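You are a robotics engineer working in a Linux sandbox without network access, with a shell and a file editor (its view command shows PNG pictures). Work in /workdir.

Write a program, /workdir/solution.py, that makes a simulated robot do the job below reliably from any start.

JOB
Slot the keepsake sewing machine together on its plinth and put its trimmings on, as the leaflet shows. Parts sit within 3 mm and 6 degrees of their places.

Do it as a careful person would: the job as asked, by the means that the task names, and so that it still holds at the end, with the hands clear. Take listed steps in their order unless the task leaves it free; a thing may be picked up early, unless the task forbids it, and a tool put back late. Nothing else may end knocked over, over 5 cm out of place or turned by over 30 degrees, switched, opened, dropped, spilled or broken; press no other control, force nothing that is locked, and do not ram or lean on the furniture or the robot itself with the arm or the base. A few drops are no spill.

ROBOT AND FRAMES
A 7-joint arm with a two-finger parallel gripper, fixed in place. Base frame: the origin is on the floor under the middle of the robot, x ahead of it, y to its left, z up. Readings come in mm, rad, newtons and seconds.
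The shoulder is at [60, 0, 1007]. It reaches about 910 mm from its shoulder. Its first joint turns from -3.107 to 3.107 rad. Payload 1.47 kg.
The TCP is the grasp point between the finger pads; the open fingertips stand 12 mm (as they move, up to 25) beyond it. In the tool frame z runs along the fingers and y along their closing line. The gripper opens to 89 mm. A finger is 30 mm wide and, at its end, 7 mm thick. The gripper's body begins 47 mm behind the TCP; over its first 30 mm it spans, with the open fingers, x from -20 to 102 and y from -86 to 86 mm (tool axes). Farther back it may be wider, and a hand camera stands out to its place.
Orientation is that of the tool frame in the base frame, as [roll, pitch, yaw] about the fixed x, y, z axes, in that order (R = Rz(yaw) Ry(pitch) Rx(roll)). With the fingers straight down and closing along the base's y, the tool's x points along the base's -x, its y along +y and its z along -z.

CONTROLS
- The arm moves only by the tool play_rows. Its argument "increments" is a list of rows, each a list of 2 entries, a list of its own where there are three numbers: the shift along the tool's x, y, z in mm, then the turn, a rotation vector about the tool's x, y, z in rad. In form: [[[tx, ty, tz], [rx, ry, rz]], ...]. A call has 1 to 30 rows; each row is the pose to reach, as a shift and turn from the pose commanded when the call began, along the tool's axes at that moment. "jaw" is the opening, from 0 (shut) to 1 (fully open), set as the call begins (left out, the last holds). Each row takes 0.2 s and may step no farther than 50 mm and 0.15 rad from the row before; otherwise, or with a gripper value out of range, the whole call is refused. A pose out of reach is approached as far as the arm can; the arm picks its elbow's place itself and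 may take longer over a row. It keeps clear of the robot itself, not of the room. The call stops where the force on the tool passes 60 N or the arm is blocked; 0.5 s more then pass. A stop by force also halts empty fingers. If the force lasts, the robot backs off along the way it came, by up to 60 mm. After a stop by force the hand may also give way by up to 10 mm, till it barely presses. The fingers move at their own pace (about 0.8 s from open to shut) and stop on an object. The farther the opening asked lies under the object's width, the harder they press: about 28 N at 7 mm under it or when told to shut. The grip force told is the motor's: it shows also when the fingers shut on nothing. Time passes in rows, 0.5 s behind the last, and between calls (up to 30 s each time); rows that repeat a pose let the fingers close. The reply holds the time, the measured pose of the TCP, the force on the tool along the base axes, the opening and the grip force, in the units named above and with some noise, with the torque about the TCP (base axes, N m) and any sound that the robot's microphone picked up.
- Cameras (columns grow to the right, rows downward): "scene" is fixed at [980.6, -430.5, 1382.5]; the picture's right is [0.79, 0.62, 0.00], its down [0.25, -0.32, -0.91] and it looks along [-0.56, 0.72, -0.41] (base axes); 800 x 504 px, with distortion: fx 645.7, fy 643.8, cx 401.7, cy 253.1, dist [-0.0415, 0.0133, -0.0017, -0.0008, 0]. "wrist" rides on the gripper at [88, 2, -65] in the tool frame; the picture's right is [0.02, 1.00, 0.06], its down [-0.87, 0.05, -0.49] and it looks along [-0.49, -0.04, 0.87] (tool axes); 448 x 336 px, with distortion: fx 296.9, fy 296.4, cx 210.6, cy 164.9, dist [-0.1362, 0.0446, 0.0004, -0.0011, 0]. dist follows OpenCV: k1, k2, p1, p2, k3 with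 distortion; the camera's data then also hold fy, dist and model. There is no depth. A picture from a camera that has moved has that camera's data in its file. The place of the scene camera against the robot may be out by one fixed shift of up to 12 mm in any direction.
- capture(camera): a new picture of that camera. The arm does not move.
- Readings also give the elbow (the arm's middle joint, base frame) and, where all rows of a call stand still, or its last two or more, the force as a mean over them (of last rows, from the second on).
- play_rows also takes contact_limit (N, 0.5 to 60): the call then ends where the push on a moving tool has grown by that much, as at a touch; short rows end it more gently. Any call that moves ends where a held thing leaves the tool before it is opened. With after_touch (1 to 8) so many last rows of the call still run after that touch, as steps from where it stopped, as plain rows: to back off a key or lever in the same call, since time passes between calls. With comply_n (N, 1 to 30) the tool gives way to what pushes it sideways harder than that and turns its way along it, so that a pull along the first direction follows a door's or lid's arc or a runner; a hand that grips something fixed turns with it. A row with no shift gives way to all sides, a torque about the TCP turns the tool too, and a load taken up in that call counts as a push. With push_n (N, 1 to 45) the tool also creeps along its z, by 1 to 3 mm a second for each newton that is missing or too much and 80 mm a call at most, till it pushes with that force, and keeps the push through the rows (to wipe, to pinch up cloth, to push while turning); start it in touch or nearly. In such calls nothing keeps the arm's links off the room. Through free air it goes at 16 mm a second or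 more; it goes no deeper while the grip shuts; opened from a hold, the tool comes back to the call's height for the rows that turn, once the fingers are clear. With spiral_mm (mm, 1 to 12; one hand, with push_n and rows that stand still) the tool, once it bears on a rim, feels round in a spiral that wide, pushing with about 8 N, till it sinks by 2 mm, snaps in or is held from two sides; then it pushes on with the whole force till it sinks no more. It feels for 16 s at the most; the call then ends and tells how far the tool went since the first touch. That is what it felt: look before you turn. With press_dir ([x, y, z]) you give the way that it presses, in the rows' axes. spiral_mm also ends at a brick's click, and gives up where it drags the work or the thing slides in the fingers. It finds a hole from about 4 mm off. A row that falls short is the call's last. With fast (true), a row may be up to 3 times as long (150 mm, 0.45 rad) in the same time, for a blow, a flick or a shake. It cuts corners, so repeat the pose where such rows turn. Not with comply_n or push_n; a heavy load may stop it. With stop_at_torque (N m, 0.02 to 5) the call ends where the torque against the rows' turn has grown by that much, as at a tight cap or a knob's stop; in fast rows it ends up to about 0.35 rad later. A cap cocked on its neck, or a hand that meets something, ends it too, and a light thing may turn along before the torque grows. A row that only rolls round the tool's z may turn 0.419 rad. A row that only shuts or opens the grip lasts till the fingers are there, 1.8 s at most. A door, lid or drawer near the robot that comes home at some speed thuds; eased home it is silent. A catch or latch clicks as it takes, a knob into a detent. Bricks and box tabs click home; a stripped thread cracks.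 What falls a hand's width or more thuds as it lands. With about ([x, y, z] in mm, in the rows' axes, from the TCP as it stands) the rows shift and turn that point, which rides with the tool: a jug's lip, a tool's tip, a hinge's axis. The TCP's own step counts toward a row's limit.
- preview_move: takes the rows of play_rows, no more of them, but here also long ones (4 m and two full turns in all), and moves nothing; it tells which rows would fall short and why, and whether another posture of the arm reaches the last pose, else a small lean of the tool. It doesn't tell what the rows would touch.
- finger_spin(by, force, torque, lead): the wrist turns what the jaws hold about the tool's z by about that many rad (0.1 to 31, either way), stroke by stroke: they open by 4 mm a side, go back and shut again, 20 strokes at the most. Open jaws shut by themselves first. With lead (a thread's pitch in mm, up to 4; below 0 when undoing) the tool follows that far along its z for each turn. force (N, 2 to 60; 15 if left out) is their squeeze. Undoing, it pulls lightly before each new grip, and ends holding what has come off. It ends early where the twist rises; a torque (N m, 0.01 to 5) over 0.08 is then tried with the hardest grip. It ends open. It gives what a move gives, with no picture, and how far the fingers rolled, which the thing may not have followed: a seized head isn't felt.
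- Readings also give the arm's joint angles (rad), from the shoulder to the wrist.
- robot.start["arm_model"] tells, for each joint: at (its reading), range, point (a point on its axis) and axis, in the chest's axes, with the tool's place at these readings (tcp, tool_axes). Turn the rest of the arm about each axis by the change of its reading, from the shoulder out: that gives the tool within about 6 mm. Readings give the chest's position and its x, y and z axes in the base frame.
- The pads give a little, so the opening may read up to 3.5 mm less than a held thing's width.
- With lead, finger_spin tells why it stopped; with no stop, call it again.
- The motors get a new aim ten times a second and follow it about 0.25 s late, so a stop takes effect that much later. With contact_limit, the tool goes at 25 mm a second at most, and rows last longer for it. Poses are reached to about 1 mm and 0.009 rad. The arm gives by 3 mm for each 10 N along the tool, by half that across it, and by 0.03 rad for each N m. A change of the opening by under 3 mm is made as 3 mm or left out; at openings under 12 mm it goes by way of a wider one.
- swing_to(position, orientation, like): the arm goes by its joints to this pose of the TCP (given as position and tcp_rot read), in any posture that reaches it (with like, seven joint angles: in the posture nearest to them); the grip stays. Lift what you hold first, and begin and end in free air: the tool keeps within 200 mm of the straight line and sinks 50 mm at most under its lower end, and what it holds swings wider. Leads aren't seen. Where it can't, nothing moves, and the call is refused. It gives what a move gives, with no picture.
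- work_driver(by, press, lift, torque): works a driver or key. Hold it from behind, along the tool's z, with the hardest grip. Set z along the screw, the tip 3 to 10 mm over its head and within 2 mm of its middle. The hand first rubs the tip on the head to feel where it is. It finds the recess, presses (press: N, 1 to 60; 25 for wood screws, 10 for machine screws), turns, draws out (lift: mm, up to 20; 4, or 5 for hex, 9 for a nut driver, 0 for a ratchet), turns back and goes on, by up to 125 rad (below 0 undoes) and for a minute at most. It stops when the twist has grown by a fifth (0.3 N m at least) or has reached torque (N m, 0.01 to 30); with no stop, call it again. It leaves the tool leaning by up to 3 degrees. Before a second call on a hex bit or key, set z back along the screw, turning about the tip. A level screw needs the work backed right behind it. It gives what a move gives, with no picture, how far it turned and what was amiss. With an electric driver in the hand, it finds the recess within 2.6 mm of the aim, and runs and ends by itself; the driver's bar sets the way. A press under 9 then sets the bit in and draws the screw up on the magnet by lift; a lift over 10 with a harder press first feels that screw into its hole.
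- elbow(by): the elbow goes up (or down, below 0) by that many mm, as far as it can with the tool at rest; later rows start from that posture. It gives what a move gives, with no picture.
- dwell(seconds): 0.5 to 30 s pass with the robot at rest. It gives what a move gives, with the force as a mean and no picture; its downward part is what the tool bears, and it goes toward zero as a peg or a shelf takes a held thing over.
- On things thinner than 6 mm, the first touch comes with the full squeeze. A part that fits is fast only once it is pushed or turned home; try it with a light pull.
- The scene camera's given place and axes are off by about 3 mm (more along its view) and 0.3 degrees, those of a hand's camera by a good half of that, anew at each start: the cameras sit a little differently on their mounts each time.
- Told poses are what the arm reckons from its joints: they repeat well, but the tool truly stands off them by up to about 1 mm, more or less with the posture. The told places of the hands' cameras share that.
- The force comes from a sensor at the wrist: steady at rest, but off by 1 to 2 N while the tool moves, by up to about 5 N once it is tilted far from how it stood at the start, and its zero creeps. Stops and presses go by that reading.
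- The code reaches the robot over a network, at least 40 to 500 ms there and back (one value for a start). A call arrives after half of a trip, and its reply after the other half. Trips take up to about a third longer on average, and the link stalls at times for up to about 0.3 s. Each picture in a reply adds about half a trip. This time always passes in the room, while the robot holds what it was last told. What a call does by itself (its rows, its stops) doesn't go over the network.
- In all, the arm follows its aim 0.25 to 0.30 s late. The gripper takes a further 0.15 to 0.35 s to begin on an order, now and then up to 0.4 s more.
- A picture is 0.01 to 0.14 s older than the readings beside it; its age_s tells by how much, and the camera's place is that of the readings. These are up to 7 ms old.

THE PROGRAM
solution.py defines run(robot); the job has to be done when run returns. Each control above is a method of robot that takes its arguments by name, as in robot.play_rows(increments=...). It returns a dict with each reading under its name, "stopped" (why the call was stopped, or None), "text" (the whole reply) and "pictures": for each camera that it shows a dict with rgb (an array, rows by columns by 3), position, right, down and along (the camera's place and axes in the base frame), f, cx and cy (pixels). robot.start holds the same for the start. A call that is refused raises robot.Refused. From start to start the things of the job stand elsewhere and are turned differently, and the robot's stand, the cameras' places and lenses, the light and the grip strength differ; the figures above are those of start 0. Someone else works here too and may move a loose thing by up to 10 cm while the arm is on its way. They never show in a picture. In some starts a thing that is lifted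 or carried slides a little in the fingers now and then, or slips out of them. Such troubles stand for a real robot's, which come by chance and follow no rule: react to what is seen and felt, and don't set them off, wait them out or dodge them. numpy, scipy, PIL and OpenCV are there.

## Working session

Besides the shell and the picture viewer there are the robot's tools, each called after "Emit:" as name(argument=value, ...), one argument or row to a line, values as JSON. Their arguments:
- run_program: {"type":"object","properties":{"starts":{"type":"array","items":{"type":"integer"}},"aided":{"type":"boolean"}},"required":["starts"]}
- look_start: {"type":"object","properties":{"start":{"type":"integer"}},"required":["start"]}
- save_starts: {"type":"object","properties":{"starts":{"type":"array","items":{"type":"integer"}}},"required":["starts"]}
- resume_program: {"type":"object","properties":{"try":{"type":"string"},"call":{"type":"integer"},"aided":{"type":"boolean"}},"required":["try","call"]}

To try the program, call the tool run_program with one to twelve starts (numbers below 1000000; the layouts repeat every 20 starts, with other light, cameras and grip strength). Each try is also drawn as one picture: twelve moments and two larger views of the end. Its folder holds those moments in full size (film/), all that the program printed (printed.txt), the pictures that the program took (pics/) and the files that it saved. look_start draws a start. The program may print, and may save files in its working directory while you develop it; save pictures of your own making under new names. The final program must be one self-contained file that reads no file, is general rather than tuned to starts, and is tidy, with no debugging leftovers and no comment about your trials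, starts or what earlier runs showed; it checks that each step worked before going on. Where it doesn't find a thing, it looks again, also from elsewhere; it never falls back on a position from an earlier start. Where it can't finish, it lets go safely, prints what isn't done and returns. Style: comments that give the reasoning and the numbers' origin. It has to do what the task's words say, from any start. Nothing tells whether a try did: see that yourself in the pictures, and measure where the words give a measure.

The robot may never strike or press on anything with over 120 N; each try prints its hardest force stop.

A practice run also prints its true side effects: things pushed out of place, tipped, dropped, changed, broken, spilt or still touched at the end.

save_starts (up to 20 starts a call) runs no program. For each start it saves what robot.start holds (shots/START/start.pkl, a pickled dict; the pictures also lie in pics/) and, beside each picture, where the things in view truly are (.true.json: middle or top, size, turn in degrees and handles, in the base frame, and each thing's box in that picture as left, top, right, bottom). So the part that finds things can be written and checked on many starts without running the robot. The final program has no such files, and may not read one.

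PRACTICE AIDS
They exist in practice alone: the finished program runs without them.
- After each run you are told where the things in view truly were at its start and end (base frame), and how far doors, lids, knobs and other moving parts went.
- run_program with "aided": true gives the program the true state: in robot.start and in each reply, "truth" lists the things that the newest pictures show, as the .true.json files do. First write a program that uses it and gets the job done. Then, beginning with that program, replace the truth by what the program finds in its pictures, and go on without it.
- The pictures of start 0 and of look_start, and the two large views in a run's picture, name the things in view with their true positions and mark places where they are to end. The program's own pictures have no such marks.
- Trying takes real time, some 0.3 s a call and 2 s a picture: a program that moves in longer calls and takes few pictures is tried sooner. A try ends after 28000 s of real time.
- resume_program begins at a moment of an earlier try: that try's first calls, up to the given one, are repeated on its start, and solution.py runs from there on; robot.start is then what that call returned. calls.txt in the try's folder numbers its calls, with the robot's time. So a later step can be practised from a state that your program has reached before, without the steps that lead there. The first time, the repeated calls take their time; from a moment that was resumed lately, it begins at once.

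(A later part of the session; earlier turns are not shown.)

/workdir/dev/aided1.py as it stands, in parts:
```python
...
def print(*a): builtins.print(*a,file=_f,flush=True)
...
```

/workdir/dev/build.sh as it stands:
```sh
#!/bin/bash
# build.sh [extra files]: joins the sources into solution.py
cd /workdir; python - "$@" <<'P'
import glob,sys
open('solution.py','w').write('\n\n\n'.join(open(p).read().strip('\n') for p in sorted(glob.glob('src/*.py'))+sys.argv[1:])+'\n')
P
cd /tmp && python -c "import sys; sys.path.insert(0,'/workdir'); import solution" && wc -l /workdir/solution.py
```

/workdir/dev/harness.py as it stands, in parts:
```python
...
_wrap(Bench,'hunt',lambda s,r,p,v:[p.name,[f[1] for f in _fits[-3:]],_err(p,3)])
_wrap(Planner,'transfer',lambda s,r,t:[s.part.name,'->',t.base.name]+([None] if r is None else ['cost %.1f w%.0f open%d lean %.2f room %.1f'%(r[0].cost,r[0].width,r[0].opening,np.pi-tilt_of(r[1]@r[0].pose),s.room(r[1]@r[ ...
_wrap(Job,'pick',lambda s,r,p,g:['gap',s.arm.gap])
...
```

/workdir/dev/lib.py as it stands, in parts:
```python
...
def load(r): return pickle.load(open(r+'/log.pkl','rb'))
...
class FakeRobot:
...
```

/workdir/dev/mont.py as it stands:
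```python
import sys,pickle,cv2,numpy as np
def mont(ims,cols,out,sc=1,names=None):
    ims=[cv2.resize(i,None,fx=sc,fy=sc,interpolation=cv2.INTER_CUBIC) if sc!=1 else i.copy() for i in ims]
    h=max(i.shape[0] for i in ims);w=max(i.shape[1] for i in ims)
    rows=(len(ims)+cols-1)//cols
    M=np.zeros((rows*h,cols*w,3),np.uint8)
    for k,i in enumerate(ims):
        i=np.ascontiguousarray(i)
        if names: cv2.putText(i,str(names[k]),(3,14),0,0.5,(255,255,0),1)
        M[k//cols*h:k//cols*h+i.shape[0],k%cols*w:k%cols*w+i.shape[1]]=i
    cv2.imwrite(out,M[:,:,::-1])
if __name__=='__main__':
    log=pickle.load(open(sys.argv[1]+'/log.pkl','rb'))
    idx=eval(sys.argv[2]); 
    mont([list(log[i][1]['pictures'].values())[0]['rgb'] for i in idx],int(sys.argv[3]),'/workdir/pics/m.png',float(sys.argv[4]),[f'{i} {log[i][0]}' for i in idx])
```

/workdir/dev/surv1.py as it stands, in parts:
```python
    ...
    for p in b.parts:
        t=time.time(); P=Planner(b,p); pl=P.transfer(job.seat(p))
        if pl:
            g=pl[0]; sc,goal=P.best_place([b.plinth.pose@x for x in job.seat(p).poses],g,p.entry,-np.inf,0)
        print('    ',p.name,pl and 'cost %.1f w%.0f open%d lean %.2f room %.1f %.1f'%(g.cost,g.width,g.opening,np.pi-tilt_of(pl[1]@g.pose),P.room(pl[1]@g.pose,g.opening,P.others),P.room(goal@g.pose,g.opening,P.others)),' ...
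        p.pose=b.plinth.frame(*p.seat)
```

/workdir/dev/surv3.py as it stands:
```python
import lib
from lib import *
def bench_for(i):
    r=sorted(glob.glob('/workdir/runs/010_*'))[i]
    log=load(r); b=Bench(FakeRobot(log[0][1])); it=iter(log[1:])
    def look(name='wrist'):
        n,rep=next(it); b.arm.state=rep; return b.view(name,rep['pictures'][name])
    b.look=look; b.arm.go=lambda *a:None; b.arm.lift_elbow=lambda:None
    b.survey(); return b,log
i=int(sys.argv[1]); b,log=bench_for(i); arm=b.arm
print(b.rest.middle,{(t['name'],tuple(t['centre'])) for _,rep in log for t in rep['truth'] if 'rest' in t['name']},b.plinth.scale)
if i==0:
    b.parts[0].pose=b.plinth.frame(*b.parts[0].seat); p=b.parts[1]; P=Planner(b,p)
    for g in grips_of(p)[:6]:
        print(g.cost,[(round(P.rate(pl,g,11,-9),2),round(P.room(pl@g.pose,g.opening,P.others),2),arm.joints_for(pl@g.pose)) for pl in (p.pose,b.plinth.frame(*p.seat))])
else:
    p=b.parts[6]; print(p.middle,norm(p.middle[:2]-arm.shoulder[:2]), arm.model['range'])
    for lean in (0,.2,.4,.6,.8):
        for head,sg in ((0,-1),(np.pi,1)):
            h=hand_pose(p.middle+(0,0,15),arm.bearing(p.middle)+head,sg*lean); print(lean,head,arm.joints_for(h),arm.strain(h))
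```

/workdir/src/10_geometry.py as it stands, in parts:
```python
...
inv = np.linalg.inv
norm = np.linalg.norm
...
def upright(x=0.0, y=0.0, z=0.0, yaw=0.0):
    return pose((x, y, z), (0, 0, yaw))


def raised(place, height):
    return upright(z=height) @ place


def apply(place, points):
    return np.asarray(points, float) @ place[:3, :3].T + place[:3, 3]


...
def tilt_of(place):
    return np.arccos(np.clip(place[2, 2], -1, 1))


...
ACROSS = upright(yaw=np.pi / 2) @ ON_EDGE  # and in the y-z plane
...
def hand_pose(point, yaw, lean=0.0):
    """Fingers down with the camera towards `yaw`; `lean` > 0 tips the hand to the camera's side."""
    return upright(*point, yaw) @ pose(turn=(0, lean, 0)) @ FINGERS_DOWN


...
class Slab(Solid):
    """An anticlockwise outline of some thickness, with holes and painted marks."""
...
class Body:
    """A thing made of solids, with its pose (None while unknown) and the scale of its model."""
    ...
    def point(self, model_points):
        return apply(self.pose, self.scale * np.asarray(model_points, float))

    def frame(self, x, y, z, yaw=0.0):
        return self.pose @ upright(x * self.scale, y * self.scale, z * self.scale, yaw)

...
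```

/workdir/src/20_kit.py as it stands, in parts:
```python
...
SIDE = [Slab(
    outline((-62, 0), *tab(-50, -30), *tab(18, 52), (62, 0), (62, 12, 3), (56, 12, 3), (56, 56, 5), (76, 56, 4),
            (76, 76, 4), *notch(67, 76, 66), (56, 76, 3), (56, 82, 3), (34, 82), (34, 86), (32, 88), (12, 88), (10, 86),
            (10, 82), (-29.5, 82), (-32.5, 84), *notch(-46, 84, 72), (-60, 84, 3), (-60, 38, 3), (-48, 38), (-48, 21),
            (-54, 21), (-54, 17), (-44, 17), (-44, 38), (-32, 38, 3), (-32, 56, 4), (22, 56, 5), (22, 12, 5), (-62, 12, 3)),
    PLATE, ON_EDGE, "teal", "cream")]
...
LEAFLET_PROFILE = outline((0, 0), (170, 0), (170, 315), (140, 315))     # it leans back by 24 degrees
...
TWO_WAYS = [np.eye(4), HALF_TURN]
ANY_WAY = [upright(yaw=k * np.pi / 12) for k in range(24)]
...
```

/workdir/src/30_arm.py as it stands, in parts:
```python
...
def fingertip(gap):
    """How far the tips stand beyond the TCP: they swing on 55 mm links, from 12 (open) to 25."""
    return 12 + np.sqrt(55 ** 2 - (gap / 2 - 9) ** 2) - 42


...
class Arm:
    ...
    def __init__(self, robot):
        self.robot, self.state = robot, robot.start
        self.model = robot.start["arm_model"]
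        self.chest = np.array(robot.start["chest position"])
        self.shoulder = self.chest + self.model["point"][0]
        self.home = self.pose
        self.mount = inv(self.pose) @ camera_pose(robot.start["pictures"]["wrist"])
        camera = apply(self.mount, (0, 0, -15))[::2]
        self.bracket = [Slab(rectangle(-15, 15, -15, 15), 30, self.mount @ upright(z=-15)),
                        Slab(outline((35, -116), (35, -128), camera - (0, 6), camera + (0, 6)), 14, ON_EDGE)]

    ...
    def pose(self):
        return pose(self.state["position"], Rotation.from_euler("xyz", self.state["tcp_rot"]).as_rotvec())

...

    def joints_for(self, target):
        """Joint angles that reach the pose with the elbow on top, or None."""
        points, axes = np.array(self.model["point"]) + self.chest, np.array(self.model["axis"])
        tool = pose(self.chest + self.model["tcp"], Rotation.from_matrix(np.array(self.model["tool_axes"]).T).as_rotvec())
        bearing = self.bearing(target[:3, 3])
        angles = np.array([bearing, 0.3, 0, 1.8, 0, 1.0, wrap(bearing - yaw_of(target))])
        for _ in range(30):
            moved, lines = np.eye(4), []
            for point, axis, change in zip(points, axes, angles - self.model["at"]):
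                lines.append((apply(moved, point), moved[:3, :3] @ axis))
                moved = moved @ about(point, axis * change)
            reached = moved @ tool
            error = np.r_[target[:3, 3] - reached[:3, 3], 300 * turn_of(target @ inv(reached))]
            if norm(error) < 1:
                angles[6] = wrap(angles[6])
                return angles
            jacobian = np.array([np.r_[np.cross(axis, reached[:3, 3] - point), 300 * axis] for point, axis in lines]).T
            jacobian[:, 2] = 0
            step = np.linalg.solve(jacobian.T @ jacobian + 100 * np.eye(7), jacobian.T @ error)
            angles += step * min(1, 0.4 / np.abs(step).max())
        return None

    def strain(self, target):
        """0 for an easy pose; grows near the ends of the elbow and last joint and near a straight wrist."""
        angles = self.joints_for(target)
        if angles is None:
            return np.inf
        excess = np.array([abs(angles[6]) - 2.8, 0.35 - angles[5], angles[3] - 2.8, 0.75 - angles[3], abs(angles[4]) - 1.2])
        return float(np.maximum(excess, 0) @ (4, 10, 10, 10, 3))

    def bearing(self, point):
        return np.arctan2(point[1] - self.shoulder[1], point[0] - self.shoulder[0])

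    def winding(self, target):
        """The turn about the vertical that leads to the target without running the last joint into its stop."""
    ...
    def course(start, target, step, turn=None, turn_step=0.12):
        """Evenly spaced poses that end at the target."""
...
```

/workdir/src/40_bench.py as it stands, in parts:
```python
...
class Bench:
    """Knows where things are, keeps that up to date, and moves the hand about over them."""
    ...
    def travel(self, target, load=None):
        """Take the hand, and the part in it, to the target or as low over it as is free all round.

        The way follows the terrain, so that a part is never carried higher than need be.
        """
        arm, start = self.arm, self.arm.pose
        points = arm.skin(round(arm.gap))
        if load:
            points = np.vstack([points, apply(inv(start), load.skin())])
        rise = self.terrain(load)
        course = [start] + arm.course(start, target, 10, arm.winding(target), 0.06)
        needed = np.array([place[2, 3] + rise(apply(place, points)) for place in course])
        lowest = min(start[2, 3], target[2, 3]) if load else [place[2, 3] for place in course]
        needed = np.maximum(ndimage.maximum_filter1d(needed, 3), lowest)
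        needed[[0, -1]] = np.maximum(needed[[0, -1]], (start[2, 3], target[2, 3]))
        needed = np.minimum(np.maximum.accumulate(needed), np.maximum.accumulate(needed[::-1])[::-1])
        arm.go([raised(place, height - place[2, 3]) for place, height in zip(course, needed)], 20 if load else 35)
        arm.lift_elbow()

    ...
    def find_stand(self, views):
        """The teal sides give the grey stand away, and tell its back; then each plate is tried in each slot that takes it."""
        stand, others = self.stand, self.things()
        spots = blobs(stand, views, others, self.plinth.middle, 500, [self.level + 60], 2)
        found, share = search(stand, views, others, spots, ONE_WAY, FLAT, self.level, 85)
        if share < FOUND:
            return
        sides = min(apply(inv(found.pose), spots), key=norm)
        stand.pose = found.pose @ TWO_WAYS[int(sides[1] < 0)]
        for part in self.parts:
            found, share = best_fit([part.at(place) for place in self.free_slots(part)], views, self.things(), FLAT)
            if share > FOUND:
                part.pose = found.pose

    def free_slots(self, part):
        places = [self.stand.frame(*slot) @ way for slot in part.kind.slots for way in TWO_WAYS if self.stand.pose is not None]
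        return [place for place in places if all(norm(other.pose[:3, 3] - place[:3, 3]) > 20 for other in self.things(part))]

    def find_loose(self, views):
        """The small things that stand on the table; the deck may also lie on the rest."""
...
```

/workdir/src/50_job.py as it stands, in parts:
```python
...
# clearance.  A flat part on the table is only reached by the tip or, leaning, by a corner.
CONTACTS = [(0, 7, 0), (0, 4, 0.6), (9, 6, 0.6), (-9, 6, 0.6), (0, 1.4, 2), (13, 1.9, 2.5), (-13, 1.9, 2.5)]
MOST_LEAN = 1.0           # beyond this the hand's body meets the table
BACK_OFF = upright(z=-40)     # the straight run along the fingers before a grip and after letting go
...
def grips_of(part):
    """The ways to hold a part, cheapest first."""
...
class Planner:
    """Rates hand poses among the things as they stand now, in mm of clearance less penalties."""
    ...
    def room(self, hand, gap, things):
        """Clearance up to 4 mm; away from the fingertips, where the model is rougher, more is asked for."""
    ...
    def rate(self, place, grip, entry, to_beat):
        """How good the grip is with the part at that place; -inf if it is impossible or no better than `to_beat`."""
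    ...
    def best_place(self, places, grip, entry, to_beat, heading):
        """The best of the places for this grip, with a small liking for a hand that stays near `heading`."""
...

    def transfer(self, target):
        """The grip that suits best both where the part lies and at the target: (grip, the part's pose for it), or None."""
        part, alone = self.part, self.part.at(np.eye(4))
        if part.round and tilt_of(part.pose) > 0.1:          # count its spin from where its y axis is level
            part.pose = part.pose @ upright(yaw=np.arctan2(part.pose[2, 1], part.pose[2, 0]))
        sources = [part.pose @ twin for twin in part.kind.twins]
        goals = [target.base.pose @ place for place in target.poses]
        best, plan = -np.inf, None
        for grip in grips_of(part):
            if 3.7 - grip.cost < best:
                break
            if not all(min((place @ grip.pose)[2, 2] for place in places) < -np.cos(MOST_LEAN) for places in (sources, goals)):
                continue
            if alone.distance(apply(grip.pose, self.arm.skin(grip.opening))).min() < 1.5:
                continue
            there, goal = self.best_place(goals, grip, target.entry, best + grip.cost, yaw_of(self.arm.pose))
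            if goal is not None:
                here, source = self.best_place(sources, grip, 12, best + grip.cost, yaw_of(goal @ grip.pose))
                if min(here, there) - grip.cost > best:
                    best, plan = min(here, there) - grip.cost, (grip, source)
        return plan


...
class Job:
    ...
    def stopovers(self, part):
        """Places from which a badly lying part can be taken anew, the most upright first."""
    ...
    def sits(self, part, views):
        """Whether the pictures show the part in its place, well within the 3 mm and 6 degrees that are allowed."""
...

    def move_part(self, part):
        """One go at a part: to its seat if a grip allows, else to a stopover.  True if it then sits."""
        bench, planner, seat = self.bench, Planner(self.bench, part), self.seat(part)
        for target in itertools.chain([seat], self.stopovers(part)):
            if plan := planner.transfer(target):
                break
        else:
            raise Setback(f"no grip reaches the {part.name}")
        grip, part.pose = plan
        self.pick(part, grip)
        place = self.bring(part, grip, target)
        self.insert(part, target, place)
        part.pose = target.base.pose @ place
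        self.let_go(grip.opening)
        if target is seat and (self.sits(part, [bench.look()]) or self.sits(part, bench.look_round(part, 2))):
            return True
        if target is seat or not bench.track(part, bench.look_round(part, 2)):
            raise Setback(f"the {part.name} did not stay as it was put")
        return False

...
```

```bash
cd /workdir
python - <<'E'
p='src/30_arm.py'; s=open(p).read()
s=s.replace('''        self.model = robot.start["arm_model"]
        self.chest = np.array(robot.start["chest position"])
        self.shoulder = self.chest + self.model["point"][0]
''','''        model, chest = robot.start["arm_model"], np.array(robot.start["chest position"])
        self.points, self.axes, self.zeros = chest + model["point"], np.array(model["axis"]), model["at"]
        self.tool = pose(chest + model["tcp"], Rotation.from_matrix(np.array(model["tool_axes"]).T).as_rotvec())
        self.shoulder, elbow, wrist = self.points[[1, 3, 5]]
        self.span, self.wrist = norm(elbow - self.shoulder) + norm(wrist - elbow), apply(inv(self.tool), wrist)
''')
s=s.replace('''    def joints_for(self, target):
        """Joint angles that reach the pose with the elbow on top, or None."""
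        points, axes = np.array(self.model["point"]) + self.chest, np.array(self.model["axis"])
        tool = pose(self.chest + self.model["tcp"], Rotation.from_matrix(np.array(self.model["tool_axes"]).T).as_rotvec())
''','''    def slack(self, target):
        """How much farther the arm could stretch at this pose."""
        shoulder = apply(inv(target), self.shoulder)
        return self.span - np.hypot(norm(shoulder[:2]) - norm(self.wrist[:2]), shoulder[2] - self.wrist[2])

    def within_reach(self, target, rise):
        """The pose, drawn towards the robot till it can be reached, also `rise` higher."""
        inward = pose(-apply(upright(yaw=self.bearing(target[:3, 3])), (2, 0, 0)))
        for _ in range(150):
            if min(self.slack(target), self.slack(raised(target, rise))) > 8:
                break
            target = inward @ target
        return target

    def joints_for(self, target):
        """Joint angles that reach the pose with the elbow on top, or None."""
        if self.slack(target) < 4:
            return None
''')
s=s.replace('zip(points, axes, angles - self.model["at"])','zip(self.points, self.axes, angles - self.zeros)').replace('reached = moved @ tool','reached = moved @ self.tool')
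s=s.replace('''        """0 for an easy pose; grows near the ends of the elbow and last joint and near a straight wrist."""''','''        """0 for an easy pose; grows near the last joint's stops, a folded or stretched arm and a twisted wrist."""''')
s=s.replace('''        excess = np.array([abs(angles[6]) - 2.8, 0.35 - angles[5], angles[3] - 2.8, 0.75 - angles[3], abs(angles[4]) - 1.2])
        return float(np.maximum(excess, 0) @ (4, 10, 10, 10, 3))''','''        excess = np.array([abs(angles[6]) - 2.8, angles[3] - 2.8, 15 - self.slack(target), abs(angles[4]) - 1.2])
        return float(np.maximum(excess, 0) @ (4, 10, 0.3, 3))''')
open(p,'w').write(s)

p='src/40_bench.py'; s=open(p).read()
s=s.replace('course = [start] + arm.course(start, target, 10, arm.winding(target), 0.06)','course = [start] + [arm.within_reach(place, 40) for place in arm.course(start, target, 10, arm.winding(target), 0.06)]')
s=s.replace('''                part.pose = found.pose

    def free_slots''','''                part.pose = found.pose
        # The sides are alike.  The nearer one goes first, since the hand may have to lean over its slot for the other.
        sides = [part for part in self.parts if part.solids is SIDE and part.pose is not None]
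        for side, place in zip(sides, sorted((side.pose for side in sides), key=lambda place: norm(place[:3, 3] - self.arm.shoulder))):
            side.pose = place

    def free_slots''')
s=s.replace('''        sides = min(apply(inv(found.pose), spots), key=norm)
        stand.pose = found.pose @ TWO_WAYS[int(sides[1] < 0)]''','''        teal = min(apply(inv(found.pose), spots), key=norm)
        stand.pose = found.pose @ TWO_WAYS[int(teal[1] < 0)]''')
open(p,'w').write(s)

p='src/50_job.py'; s=open(p).read()
s=s.replace('(0, 1.4, 2), (13, 1.9, 2.5), (-13, 1.9, 2.5)]','(0, 1.4, 4), (13, 1.9, 5), (-13, 1.9, 5)]')
s=s.replace('''    def transfer(self, target):
        """The grip that suits best both where the part lies and at the target: (grip, the part's pose for it), or None."""''','''    def transfer(self, target, least):
        """The grip that suits best both where the part lies and at the target: (grip, the part's pose for it).

        None if no grip rates higher than `least`.
        """''')
s=s.replace('best, plan = -np.inf, None\n        for grip','best, plan = least, None\n        for grip')
s=s.replace('''    def move_part(self, part):
        """One go at a part: to its seat if a grip allows, else to a stopover.  True if it then sits."""
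        bench, planner, seat = self.bench, Planner(self.bench, part), self.seat(part)
        for target in itertools.chain([seat], self.stopovers(part)):
            if plan := planner.transfer(target):
                break
''','''    def move_part(self, part):
        """One go at a part: to its seat if a sound grip allows, else to a stopover.  True if it then sits."""
        bench, planner, seat = self.bench, Planner(self.bench, part), self.seat(part)
        for target in itertools.chain([seat], self.stopovers(part)):
            if plan := planner.transfer(target, SOUND if target is seat else -np.inf):
                break
''')
s=s.replace('MOST_LEAN = 1.0 ','SOUND = -1.5              # rating of a grip that is good enough to work at the machine with\nMOST_LEAN = 1.0 ')
open(p,'w').write(s)
p='dev/surv1.py'; s=open(p).read()
s=s.replace("P.transfer(job.seat(p))","P.transfer(job.seat(p),-9)").replace("'cost %.1f w","'sc %.1f %.1f '%(sc,P.rate(pl[1],g,12,-9))+'cost %.1f w")
open(p,'w').write(s)
p='dev/harness.py'; s=open(p).read()
s=s.replace("lambda s,r,t:[s.part.name,'->'","lambda s,r,t,*a:[s.part.name,'->'")
open(p,'w').write(s)
E
cd dev; (python surv1.py 0 > /tmp/a.txt 2>&1 & python surv1.py 1 > /tmp/b.txt 2>&1; wait); cat /tmp/a.txt /tmp/b.txt | grep -v "cost 0.[06]"
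```

```text
26 [0.67, 0.32, 0.42, 0.39, 0.4, 0.39, 0.0, 0.0, 0.0, 0.0, 0.0, 0.48, 0.52, 0.53, 0.42, 0.38, 0.54, 0.45] 30s [-6.89 -3.8   1.53 -0.09  0.12 -0.06]
   [('plin', 2.8), ('part', 2.4), ('rest', 185.3), ('side', 1.9), ('side', 1.7), ('head', 1.8), ('hand', 1.9), ('spoo', 2.2), ('yell', 2.2), ('purp', 2.1), ('thim', 1.7), ('pinc', 1.4), ('hear', 2.6)]
     side sc 3.9 4.0 cost 0.4 w4 open14 lean 0.20 room 4.0 4.0 0s
     side sc 3.9 4.0 cost 2.8 w33 open43 lean 0.59 room 4.0 4.0 3s
     head plate sc 3.9 3.9 cost 1.0 w4 open14 lean 0.20 room 4.0 4.0 0s
     heart sign sc 3.9 4.0 cost 1.9 w52 open58 lean 0.40 room 4.0 4.0 2s
28 [0.57, 0.43, 0.44, 0.42, 0.49, 0.47, 0.0, 0.0, 0.0, 0.0, 0.0, 0.55, 0.47, 0.52, 0.34, 0.37, 0.56, 0.47] 28s [-0.05 -4.5   8.7  -0.07 -0.3  -0.07]
   [('plin', 1.0), ('part', 0.5), ('rest', 246.4), ('side', 1.9), ('side', 1.3), ('head', 0.8), ('hand', 1.1), ('spoo', 1.3), ('yell', 1.1), ('purp', 1.7), ('thim', 1.1), ('pinc', 0.8), ('hear', 1.7)]
     purple spool sc 0.3 0.2 cost 6.5 w18 open24 lean 0.98 room 0.7 0.7 33s
     heart sign sc 3.9 4.0 cost 1.9 w53 open59 lean 0.39 room 4.0 4.0 2s
27 [0.61, 0.47, 0.41, 0.39, 0.43, 0.39, 0.0, 0.0, 0.0, 0.0, 0.0, 0.51, 0.51, 0.57, 0.49, 0.39, 0.57, 0.4] 28s [ 4.04 -2.32 -5.    0.11 -0.27  0.01]
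   [('plin', 0.8), ('part', 0.5), ('rest', 1.8), ('side', 0.8), ('side', 0.7), ('head', 0.7), ('hand', 1.1), ('spoo', 1.3), ('yell', 0.7), ('purp', 0.7), ('thim', 1.7), ('pinc', 1.6), ('hear', 1.2)]
     heart sign sc 3.7 4.0 cost 1.9 w51 open57 lean 0.39 room 4.0 3.8 2s
30 [0.75, 0.35, 0.42, 0.4, 0.43, 0.42, 0.0, 0.0, 0.0, 0.0, 0.0, 0.46, 0.6, 0.42, 0.51, 0.33, 0.61, 0.49] 28s [-7.69 -0.3   4.05  0.07 -0.12 -0.09]
   [('plin', 1.4), ('part', 2.2), ('rest', 288.7), ('side', 1.5), ('side', 1.6), ('head', 2.0), ('hand', 1.8), ('spoo', 1.4), ('yell', 2.5), ('purp', 1.4), ('thim', 1.1), ('pinc', 2.0), ('hear', 1.8)]
     yellow spool sc 4.0 4.0 cost 1.0 w17 open27 lean 0.20 room 4.0 4.0 2s
     pincushion sc 3.6 4.0 cost 1.0 w31 open41 lean 0.20 room 4.0 4.0 2s
     heart sign sc 3.2 4.0 cost 1.5 w52 open58 lean 0.20 room 4.0 3.5 1s
```

```bash
cd /workdir/dev && python - <<'E'
s=open('surv3.py').read()
s=s[:s.index('if i==0:')]+'''
for p in b.parts[:6]: p.pose=b.plinth.frame(*p.seat)
p=b.parts[6]; P=Planner(b,p); print(p.pose,b.level, b.leaflet.pose, b.leaflet.high)
for g in grips_of(p):
    l=np.pi-tilt_of(g.pose)
    if .5<l<.8 and g.cost<3:
        print('%.2f %.2f'%(g.cost,l),[(round(P.best_place([pl@t for t in ANY_WAY],g,18,-9,0)[0],2),round(max(P.room(pl@t@g.pose,g.opening,P.others) for t in ANY_WAY),2),round(max(arm.slack(pl@t@g.pose) for t in ANY_WAY))) for pl in (p.pose,b.plinth.frame(*p.seat))])
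print([(t.name,t.middle) for t in P.others if norm(t.middle-p.middle)<200])
'''
open('surv3.py','w').write(s)
E
python surv3.py 2 | sed 's/np.float64//g'
```

```text
[640.29 444.07 741.22] {('grey rest', (745.0, 221.0, 743.0))} 0.9772206130140052
[[  1.     0.    -0.   840.63]
 [ -0.     1.    -0.   262.98]
 [  0.     0.     1.   734.87]
 [  0.     0.     0.     1.  ]] 734.8706045780169 [[  0.6    0.8    0.   646.74]
 [ -0.8    0.6    0.   421.54]
 [  0.     0.     1.   734.87]
 [  0.     0.     0.     1.  ]] [219. 170. 315.]
1.18 0.59 [(-inf, (-0.1), 30), (-inf, (0.0), 240)]
1.18 0.59 [(-inf, (-0.1), 30), (-inf, (0.0), 240)]
1.57 0.79 [(-inf, (-1.41), 52), (-inf, (-0.51), 270)]
1.57 0.79 [(-inf, (-1.41), 52), (-inf, (-0.51), 270)]
1.68 0.59 [(-inf, (-0.22), 30), (-inf, (-0.08), 240)]
1.68 0.59 [(-inf, (-0.22), 30), (-inf, (-0.08), 240)]
1.78 0.59 [(-inf, (0.86), 32), ((1.95), (2.4), 241)]
1.78 0.59 [(-inf, (-4.27), 37), (-inf, (-0.21), 248)]
1.78 0.59 [(-inf, (-1.01), 24), ((3.86), 4, 232)]
1.78 0.59 [(-inf, (2.4), 32), ((2.07), (2.4), 241)]
1.78 0.59 [(-inf, (-0.0), 24), ((3.04), 4, 232)]
1.78 0.59 [(-inf, (-4.27), 37), (-inf, (-0.21), 248)]
2.07 0.79 [(-inf, (-1.52), 52), (-inf, (-0.22), 270)]
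2.07 0.79 [(-inf, (-1.52), 52), (-inf, (-0.22), 270)]
2.17 0.79 [(-inf, (0.71), 55), ((0.29), (0.71), 272)]
2.17 0.79 [(-inf, (-7.07), 58), (-inf, (-0.22), 276)]
2.17 0.79 [(-inf, (2.2), 48), ((3.86), 4, 265)]
2.17 0.79 [(-inf, (0.71), 55), ((0.31), (0.71), 272)]
2.17 0.79 [(-inf, (2.2), 48), ((3.67), 4, 265)]
2.17 0.79 [(-inf, (-7.07), 58), (-inf, (-0.22), 276)]
2.28 0.59 [(-inf, (1.62), 32), ((1.95), (2.28), 241)]
2.28 0.59 [(-inf, (-4.39), 37), (-inf, (0.0), 248)]
2.28 0.59 [(-inf, (-1.01), 24), ((3.86), 4, 232)]
2.28 0.59 [(-inf, (2.28), 32), ((2.07), (2.28), 241)]
2.28 0.59 [(-inf, (0.16), 24), ((3.04), 4, 232)]
2.28 0.59 [(-inf, (-4.39), 37), (-inf, (0.0), 248)]
2.67 0.79 [(-inf, (0.61), 55), ((0.29), (0.61), 272)]
2.67 0.79 [(-inf, (-7.17), 58), (-inf, (0.0), 276)]
2.67 0.79 [(-inf, (2.35), 48), ((3.86), 4, 265)]
2.67 0.79 [(-inf, (0.61), 55), ((0.31), (0.61), 272)]
2.67 0.79 [(-inf, (2.35), 48), ((3.67), 4, 265)]
2.67 0.79 [(-inf, (-7.17), 58), (-inf, (0.0), 276)]
[]
```

Emit:
look_start(
  start=8,
)

```text
time_s: 0.0
position: [227.4, 300.2, 1011.1]
tcp_rot: [-3.141, 0.0, 3.141]
ft_force: [0.0, 0.0, 0.0]
torque: [0.0, 0.0, 0.0]
finger_gap: 88.7
gripper_force: 0.0
joint angles: [1.054, -0.454, 0.007, 2.349, 0.003, 1.246, -2.08]
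elbow: [19.1, -71.0, 1293.0]
chest position: [-0.0, -0.1, 1007.1]
chest axes: [[1.0, 0.0002, 0.0], [-0.0002, 1.0, 0.0], [0.0, 0.0, 1.0]]
pictures: runs/011_start8/pics/000_scene.png, runs/011_start8/pics/000_wrist.png
```

View /workdir/runs/011_start8/pics/000_scene.png

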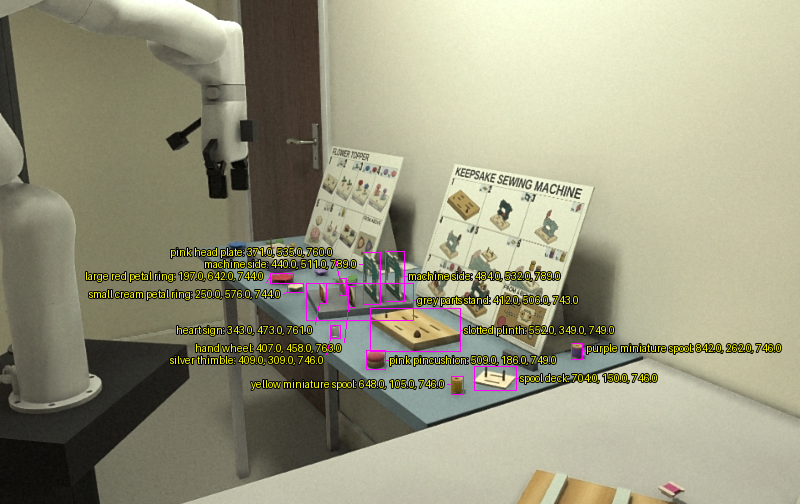

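```bash
cd /workdir/dev && python - <<'E'
from lib import *
log=load('/workdir/runs/010_start28')
ims=[rep['pictures']['wrist']['rgb'] for _,rep in log if 'wrist' in rep['pictures']]
cv2.imwrite('/workdir/pics/m.png',cv2.resize(np.hstack([ims[4],ims[9]]),None,fx=1.6,fy=1.6,interpolation=cv2.INTER_CUBIC)[...,::-1])
print({(t['name'],tuple(t['centre']),tuple(t['size']),t['yaw']) for _,rep in log for t in rep['truth'] if 'leaf' in t['name'] or 'purple m' in t['name']})
E
```

```text
{('purple miniature spool', (842.0, 262.0, 746.0), (18.0, 18.0, 22.0), 131.0), ('keepsake leaflet', (708.0, 458.0, 878.0), (418.0, 145.0, 285.0), -53.0), ('leaf spray', (357.0, 653.0, 742.0), (60.0, 66.0, 12.0), -51.0)}
```

View /workdir/pics/m.png

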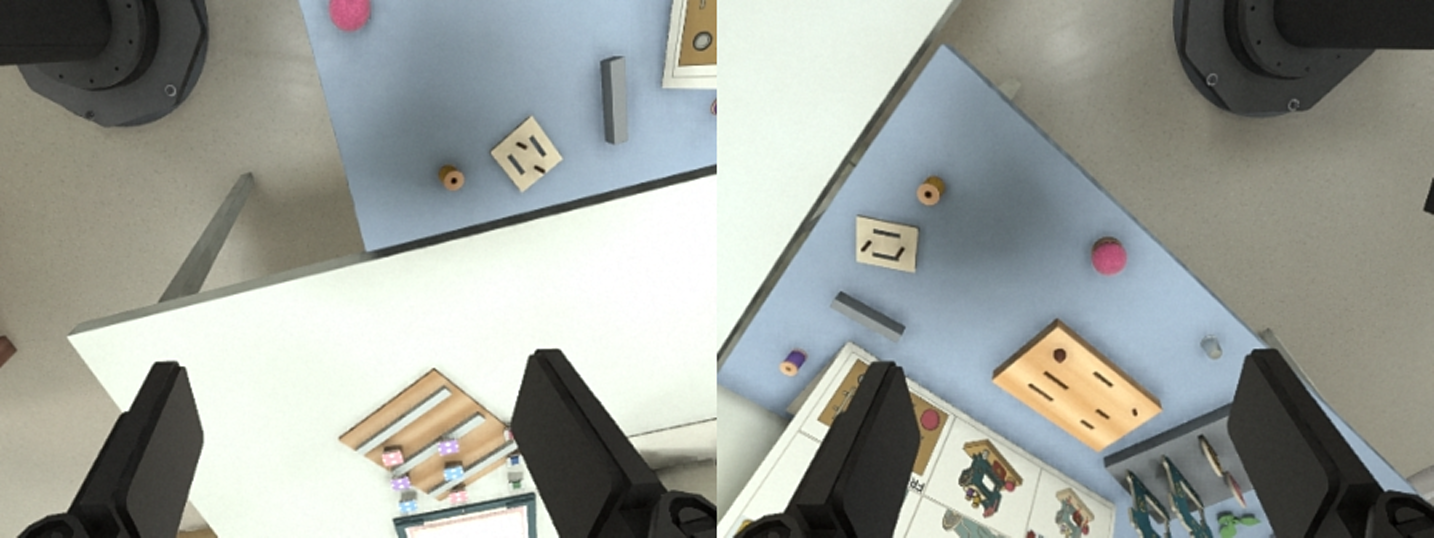

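```bash
cd /workdir/dev && cat > sp8.py <<'E'
from lib import *
log=load('/workdir/runs/010_start28'); b=Bench(FakeRobot(log[0][1])); arm=b.arm; b.level=735
b.leaflet=Body('leaflet',[Slab(LEAFLET_PROFILE,420,ACROSS)],upright(708,458,735,np.radians(-53))@upright(0,-72))
p=b.parts[6]; p.scale=.977; p.pose=upright(842,262,735); P=Planner(b,p); br=arm.bearing(p.middle)
print(apply(inv(b.leaflet.pose),p.middle))
for roll in (0,.15,-.15,.3,-.3):
  for (ac,back) in ((0,7),(9,6),(11,4),(13,1.9)):
    res=[]
    for h in np.arange(-1.2,1.2,.1):
      for l in np.arange(.4,1.21,.1):
        hand=hand_pose(p.point((0,0,13)),br+h,-l)@pose(turn=(roll,0,0))@upright(ac,0,back-fingertip(18))
        if arm.slack(hand)>8: res.append((round(float(min(P.room(hand@upright(z=-k),24,P.others) for k in (0,20,40))),1),round(float(h),1),round(float(l),1),round(arm.slack(hand))))
    print(roll,ac,sorted(res)[::-1][:4])
E
python sp8.py
```

```text
[237.18  61.06  10.75]
0 0 [(-1.0, 0.7, 0.7, 9), (-1.0, 0.6, 0.7, 19), (-1.0, 0.5, 0.7, 27), (-1.6, 0.7, 0.8, 18)]
0 9 [(2.3, 0.8, 1.1, 17), (1.5, 0.8, 1.2, 17), (1.5, 0.7, 1.2, 32), (1.4, 0.8, 1.0, 14)]
0 11 [(2.7, 0.8, 1.1, 18), (2.6, 0.8, 1.2, 19), (2.6, 0.7, 1.2, 33), (2.0, 0.7, 1.1, 32)]
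0 13 [(3.6, 0.8, 1.2, 20), (3.3, 0.7, 1.2, 35), (3.1, 0.8, 1.1, 19), (2.4, 0.7, 1.1, 33)]
0.15 0 [(-2.6, 0.3, 0.6, 12), (-2.9, 0.2, 0.6, 19), (-3.2, 0.4, 0.7, 17), (-3.2, 0.3, 0.7, 26)]
0.15 9 [(3.1, 0.6, 1.1, 21), (2.5, 0.6, 1.0, 17), (1.0, 0.6, 1.2, 23), (1.0, 0.5, 1.2, 37)]
0.15 11 [(3.7, 0.6, 1.1, 22), (2.9, 0.6, 1.0, 18), (2.1, 0.6, 1.2, 24), (2.1, 0.5, 1.2, 38)]
0.15 13 [(4.0, 0.6, 1.1, 23), (3.5, 0.6, 1.0, 18), (3.1, 0.7, 1.2, 9), (3.1, 0.6, 1.2, 26)]
-0.15 0 [(-2.6, 0.8, 0.6, 14), (-3.2, 0.9, 0.7, 14), (-3.2, 0.8, 0.7, 23), (-3.2, 0.7, 0.7, 30)]
-0.15 9 [(1.8, 1.0, 1.1, 12), (1.0, 1.0, 1.2, 11), (1.0, 0.9, 1.2, 27), (1.0, 0.9, 1.1, 27)]
-0.15 11 [(2.1, 1.0, 1.2, 13), (2.1, 1.0, 1.1, 14), (2.1, 0.9, 1.2, 28), (1.3, 0.9, 1.1, 28)]
-0.15 13 [(3.1, 1.0, 1.2, 14), (2.7, 0.9, 1.2, 30), (2.4, 1.0, 1.1, 15), (1.9, 0.8, 1.2, 43)]
0.3 0 [(-4.2, -0.1, 0.5, 13), (-4.2, -0.2, 0.5, 18), (-4.8, 0.1, 0.6, 15), (-4.8, 0.0, 0.6, 22)]
0.3 9 [(3.2, 0.5, 1.1, 11), (3.2, 0.4, 1.1, 26), (2.7, 0.4, 1.0, 20), (1.8, 0.4, 0.9, 13)]
0.3 11 [(4.0, 0.5, 1.1, 11), (4.0, 0.4, 1.1, 27), (3.5, 0.4, 1.0, 21), (2.3, 0.4, 0.9, 13)]
0.3 13 [(4.0, 0.5, 1.1, 12), (4.0, 0.4, 1.1, 27), (4.0, 0.4, 1.0, 22), (2.8, 0.4, 0.9, 14)]
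-0.3 0 [(-4.2, 1.1, 0.5, 10), (-4.8, 1.1, 0.6, 15), (-4.8, 1.0, 0.6, 22), (-4.8, 1.0, 0.5, 16)]
-0.3 9 [(0.7, 1.1, 1.1, 23), (0.2, 1.1, 1.2, 21), (0.2, 1.0, 1.2, 36), (-0.2, 1.0, 1.1, 36)]
-0.3 11 [(1.2, 1.1, 1.2, 23), (1.1, 1.0, 1.2, 37), (0.8, 1.1, 1.1, 25), (0.0, 1.0, 1.1, 38)]
-0.3 13 [(2.3, 1.1, 1.2, 24), (1.4, 1.0, 1.2, 39), (1.0, 1.1, 1.1, 26), (0.1, 1.0, 1.1, 39)]
```

```bash
cd /workdir && dev/build.sh dev/harness.py
```

```text
1538 /workdir/solution.py
```

Emit:
run_program(
  starts=[22,26,27,30],
  aided=true,
)

```text
start 22: the program ran to its end; ended at 642 s after 230 calls; force stops 0; side effects: none; picture: runs/012_start22/film.png
truly, at the start (base frame, mm): slotted plinth middle [412.0, 381.0, 747.0], turned -35.0 degrees; machine side middle [264.0, 517.0, 785.0], turned -55.0 degrees; machine side middle [224.0, 489.0, 785.0], turned -55.0 degrees; pink head plate middle [155.0, 501.0, 757.0], turned 125.0 degrees; hand wheel middle [202.0, 433.0, 760.0], turned 125.0 degrees; heart sign middle [137.0, 437.0, 758.0], turned 125.0 degrees; spool deck middle [556.0, 314.0, 744.0], turned 16.0 degrees; yellow miniature spool middle [274.0, 291.0, 744.0], turned -101.0 degrees; purple miniature spool middle [562.0, 163.0, 744.0], turned -84.0 degrees; pink pincushion middle [458.0, 210.0, 746.0], turned -158.0 degrees; silver thimble middle [434.0, 459.0, 743.0], turned 59.0 degrees; small cream petal ring middle [31.0, 528.0, 742.0], turned 36.0 degrees; grey parts stand middle [199.0, 480.0, 741.0], turned -55.0 degrees; large red petal ring middle [-40.0, 575.0, 742.0], turned -10.0 degrees; leaf spray middle [110.0, 633.0, 739.0], turned -33.0 degrees; small purple petal ring middle [13.0, 665.0, 741.0], turned 13.0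 degrees
truly, at the end (base frame, mm): slotted plinth middle [412.0, 381.0, 747.0], turned -35.0 degrees; machine side middle [264.0, 518.0, 785.0], turned -53.0 degrees; machine side middle [432.0, 398.0, 785.0], turned -35.0 degrees; pink head plate middle [160.0, 503.0, 757.0], turned 127.0 degrees; hand wheel middle [209.0, 437.0, 760.0], turned 127.0 degrees; heart sign middle [144.0, 439.0, 758.0], turned 127.0 degrees; spool deck middle [556.0, 314.0, 744.0], turned 16.0 degrees; yellow miniature spool middle [274.0, 291.0, 744.0], turned -101.0 degrees; purple miniature spool middle [562.0, 163.0, 744.0], turned -84.0 degrees; pink pincushion middle [458.0, 210.0, 746.0], turned -158.0 degrees; silver thimble middle [434.0, 459.0, 743.0], turned 59.0 degrees; small cream petal ring middle [31.0, 528.0, 742.0], turned 36.0 degrees; grey parts stand middle [204.0, 484.0, 741.0], turned -53.0 degrees; large red petal ring middle [-40.0, 575.0, 742.0], turned -10.0 degrees; leaf spray middle [110.0, 633.0, 739.0], turned -33.0 degrees; small purple petal ring middle [13.0, 665.0, 741.0], turned 13.0 degrees
Looking again: no grip reaches the side.
Looking again: no grip reaches the side.
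Looking again: no grip reaches the side.
Looking again: no grip reaches the side.
Looking again: no grip reaches the side.
Looking again: no grip reaches the side.
Looking again: no grip reaches the side.
Stopped: the side could not be put in its place.  Not done: side, head plate, hand wheel, spool deck, yellow spool, purple spool, thimble, pincushion, heart sign.

start 26: the program ran to its end; ended at 1236 s after 876 calls; force stops 0; side effects: none; picture: runs/012_start26/film.png
truly, at the start (base frame, mm): slotted plinth middle [487.0, 507.0, 761.0], turned -53.0 degrees; machine side middle [375.0, 675.0, 800.0], turned -31.0 degrees; machine side middle [350.0, 633.0, 800.0], turned -31.0 degrees; pink head plate middle [281.0, 615.0, 771.0], turned 149.0 degrees; hand wheel middle [353.0, 572.0, 774.0], turned 149.0 degrees; heart sign middle [291.0, 548.0, 772.0], turned 149.0 degrees; spool deck middle [431.0, 340.0, 758.0], turned 34.0 degrees; yellow miniature spool middle [538.0, 408.0, 758.0], turned 25.0 degrees; purple miniature spool middle [524.0, 304.0, 758.0], turned -47.0 degrees; pink pincushion middle [384.0, 396.0, 760.0], turned -38.0 degrees; silver thimble middle [596.0, 254.0, 757.0], turned -94.0 degrees; grey parts stand middle [330.0, 613.0, 755.0], turned -31.0 degrees; keepsake leaflet middle [623.0, 593.0, 892.0], turned -49.0 degrees; grey rest middle [618.0, 345.0, 755.0], turned -61.0 degrees; small cream petal ring middle [162.0, 687.0, 755.0], turned 20.0 degrees
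truly, at the end (base frame, mm): slotted plinth middle [486.0, 509.0, 761.0], turned -52.0 degrees; machine side middle [491.0, 505.0, 800.0], turned -52.0 degrees; machine side middle [510.0, 519.0, 800.0], turned -52.0 degrees; pink head plate middle [469.0, 552.0, 839.0], turned -141.0 degrees; hand wheel middle [537.0, 466.0, 832.0], turned -142.0 degrees; heart sign middle [291.0, 548.0, 772.0], turned 149.0 degrees; spool deck middle [510.0, 500.0, 853.0], turned -52.0 degrees; yellow miniature spool middle [501.0, 512.0, 857.0], turned 7.0 degrees; purple miniature spool middle [524.0, 304.0, 758.0], turned -47.0 degrees; pink pincushion middle [384.0, 396.0, 760.0], turned -38.0 degrees; silver thimble middle [596.0, 254.0, 757.0], turned -94.0 degrees; grey parts stand middle [330.0, 613.0, 755.0], turned -31.0 degrees; keepsake leaflet middle [623.0, 593.0, 892.0], turned -49.0 degrees; grey rest middle [618.0, 345.0, 755.0], turned -61.0 degrees; small cream petal ring middle [162.0, 687.0, 755.0], turned 20.0 degrees
Looking again: the arm fell short.
Looking again: the arm fell short.
Looking again: the arm fell short.
Looking again: the arm fell short.
Looking again: the arm fell short.
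Looking again: the arm fell short.
Looking again: the arm fell short.
Looking again: the arm fell short.
Looking again: the arm fell short.
Looking again: the arm fell short.
Looking again: the arm fell short.
Looking again: the arm fell short.
Looking again: the arm fell short.
Looking again: the arm fell short.
Looking again: the arm fell short.
Looking again: the arm fell short.
Looking again: the arm fell short.
Stopped: the yellow spool could not be put in its place.  Not done: yellow spool, purple spool, thimble, pincushion, heart sign.

start 27: the program ran to its end; ended at 860 s after 518 calls; force stops 0; side effects: none; picture: runs/012_start27/film.png
truly, at the start (base frame, mm): slotted plinth middle [544.0, 398.0, 754.0], turned -52.0 degrees; machine side middle [382.0, 543.0, 792.0], turned -53.0 degrees; machine side middle [344.0, 515.0, 792.0], turned -53.0 degrees; pink head plate middle [274.0, 524.0, 764.0], turned 127.0 degrees; hand wheel middle [323.0, 457.0, 767.0], turned 127.0 degrees; heart sign middle [258.0, 459.0, 765.0], turned 127.0 degrees; spool deck middle [716.0, 220.0, 751.0], turned 24.0 degrees; yellow miniature spool middle [614.0, 261.0, 751.0], turned -129.0 degrees; purple miniature spool middle [421.0, 319.0, 751.0], turned 119.0 degrees; pink pincushion middle [680.0, 321.0, 753.0], turned 138.0 degrees; silver thimble middle [338.0, 376.0, 750.0], turned 114.0 degrees; grey rest middle [670.0, 277.0, 746.0], turned -45.0 degrees
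truly, at the end (base frame, mm): slotted plinth middle [544.0, 397.0, 754.0], turned -51.0 degrees; machine side middle [550.0, 393.0, 792.0], turned -51.0 degrees; machine side middle [567.0, 407.0, 792.0], turned -51.0 degrees; pink head plate middle [274.0, 524.0, 764.0], turned 127.0 degrees; hand wheel middle [323.0, 457.0, 767.0], turned 127.0 degrees; heart sign middle [258.0, 459.0, 765.0], turned 127.0 degrees; spool deck middle [716.0, 220.0, 751.0], turned 24.0 degrees; yellow miniature spool middle [614.0, 261.0, 751.0], turned -129.0 degrees; purple miniature spool middle [421.0, 319.0, 751.0], turned 119.0 degrees; pink pincushion middle [680.0, 321.0, 753.0], turned 138.0 degrees; silver thimble middle [338.0, 376.0, 750.0], turned 114.0 degrees; grey rest middle [670.0, 277.0, 746.0], turned -45.0 degrees
Looking again: the side does not go in.
Looking again: the arm fell short.
Looking again: the arm fell short.
Looking again: the fingers met something beside the side.
Looking again: the side does not go in.
Looking again: the fingers met something beside the side.
Looking again: the fingers met something beside the side.
Looking again: stopped in row 4: the held thing left the tool; the commanded pose is now the measured one.
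Looking again: no grip reaches the side.
Stopped: the side could not be put in its place.  Not done: side, head plate, hand wheel, spool deck, yellow spool, purple spool, thimble, pincushion, heart sign.

start 30: the program ran to its end; ended at 765 s after 532 calls; force stops 0; side effects: none; picture: runs/012_start30/film.png
truly, at the start (base frame, mm): slotted plinth middle [500.0, 293.0, 755.0], turned -28.0 degrees; machine side middle [404.0, 534.0, 794.0], turned -54.0 degrees; machine side middle [365.0, 505.0, 794.0], turned -54.0 degrees; pink head plate middle [294.0, 514.0, 765.0], turned 126.0 degrees; hand wheel middle [344.0, 447.0, 768.0], turned 126.0 degrees; heart sign middle [278.0, 450.0, 766.0], turned 126.0 degrees; spool deck middle [348.0, 308.0, 752.0], turned -13.0 degrees; yellow miniature spool middle [735.0, 231.0, 752.0], turned 77.0 degrees; purple miniature spool middle [400.0, 209.0, 752.0], turned -101.0 degrees; pink pincushion middle [557.0, 362.0, 754.0], turned 144.0 degrees; silver thimble middle [510.0, 187.0, 751.0], turned 124.0 degrees; grey rest middle [596.0, 161.0, 747.0], turned -4.0 degrees; keepsake leaflet middle [640.0, 457.0, 881.0], turned -56.0 degrees; grey parts stand middle [339.0, 494.0, 749.0], turned -54.0 degrees
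truly, at the end (base frame, mm): slotted plinth middle [501.0, 294.0, 755.0], turned -28.0 degrees; machine side middle [508.0, 292.0, 794.0], turned -28.0 degrees; machine side middle [519.0, 313.0, 794.0], turned -28.0 degrees; pink head plate middle [469.0, 327.0, 833.0], turned 61.0 degrees; hand wheel middle [565.0, 275.0, 827.0], turned 62.0 degrees; heart sign middle [486.0, 265.0, 766.0], turned 151.0 degrees; spool deck middle [527.0, 296.0, 847.0], turned -29.0 degrees; yellow miniature spool middle [514.0, 303.0, 851.0], turned 110.0 degrees; purple miniature spool middle [539.0, 289.0, 851.0], turned -101.0 degrees; pink pincushion middle [437.0, 298.0, 770.0], turned -112.0 degrees; silver thimble middle [540.0, 242.0, 767.0], turned 126.0 degrees; grey rest middle [596.0, 161.0, 747.0], turned -4.0 degrees; keepsake leaflet middle [640.0, 457.0, 881.0], turned -56.0 degrees; grey parts stand middle [339.0, 494.0, 749.0], turned -54.0 degrees
Looking again: the arm fell short.
Looking again: the arm fell short.
Looking again: the arm fell short.
Looking again: the arm fell short.
Looking again: the arm fell short.
```

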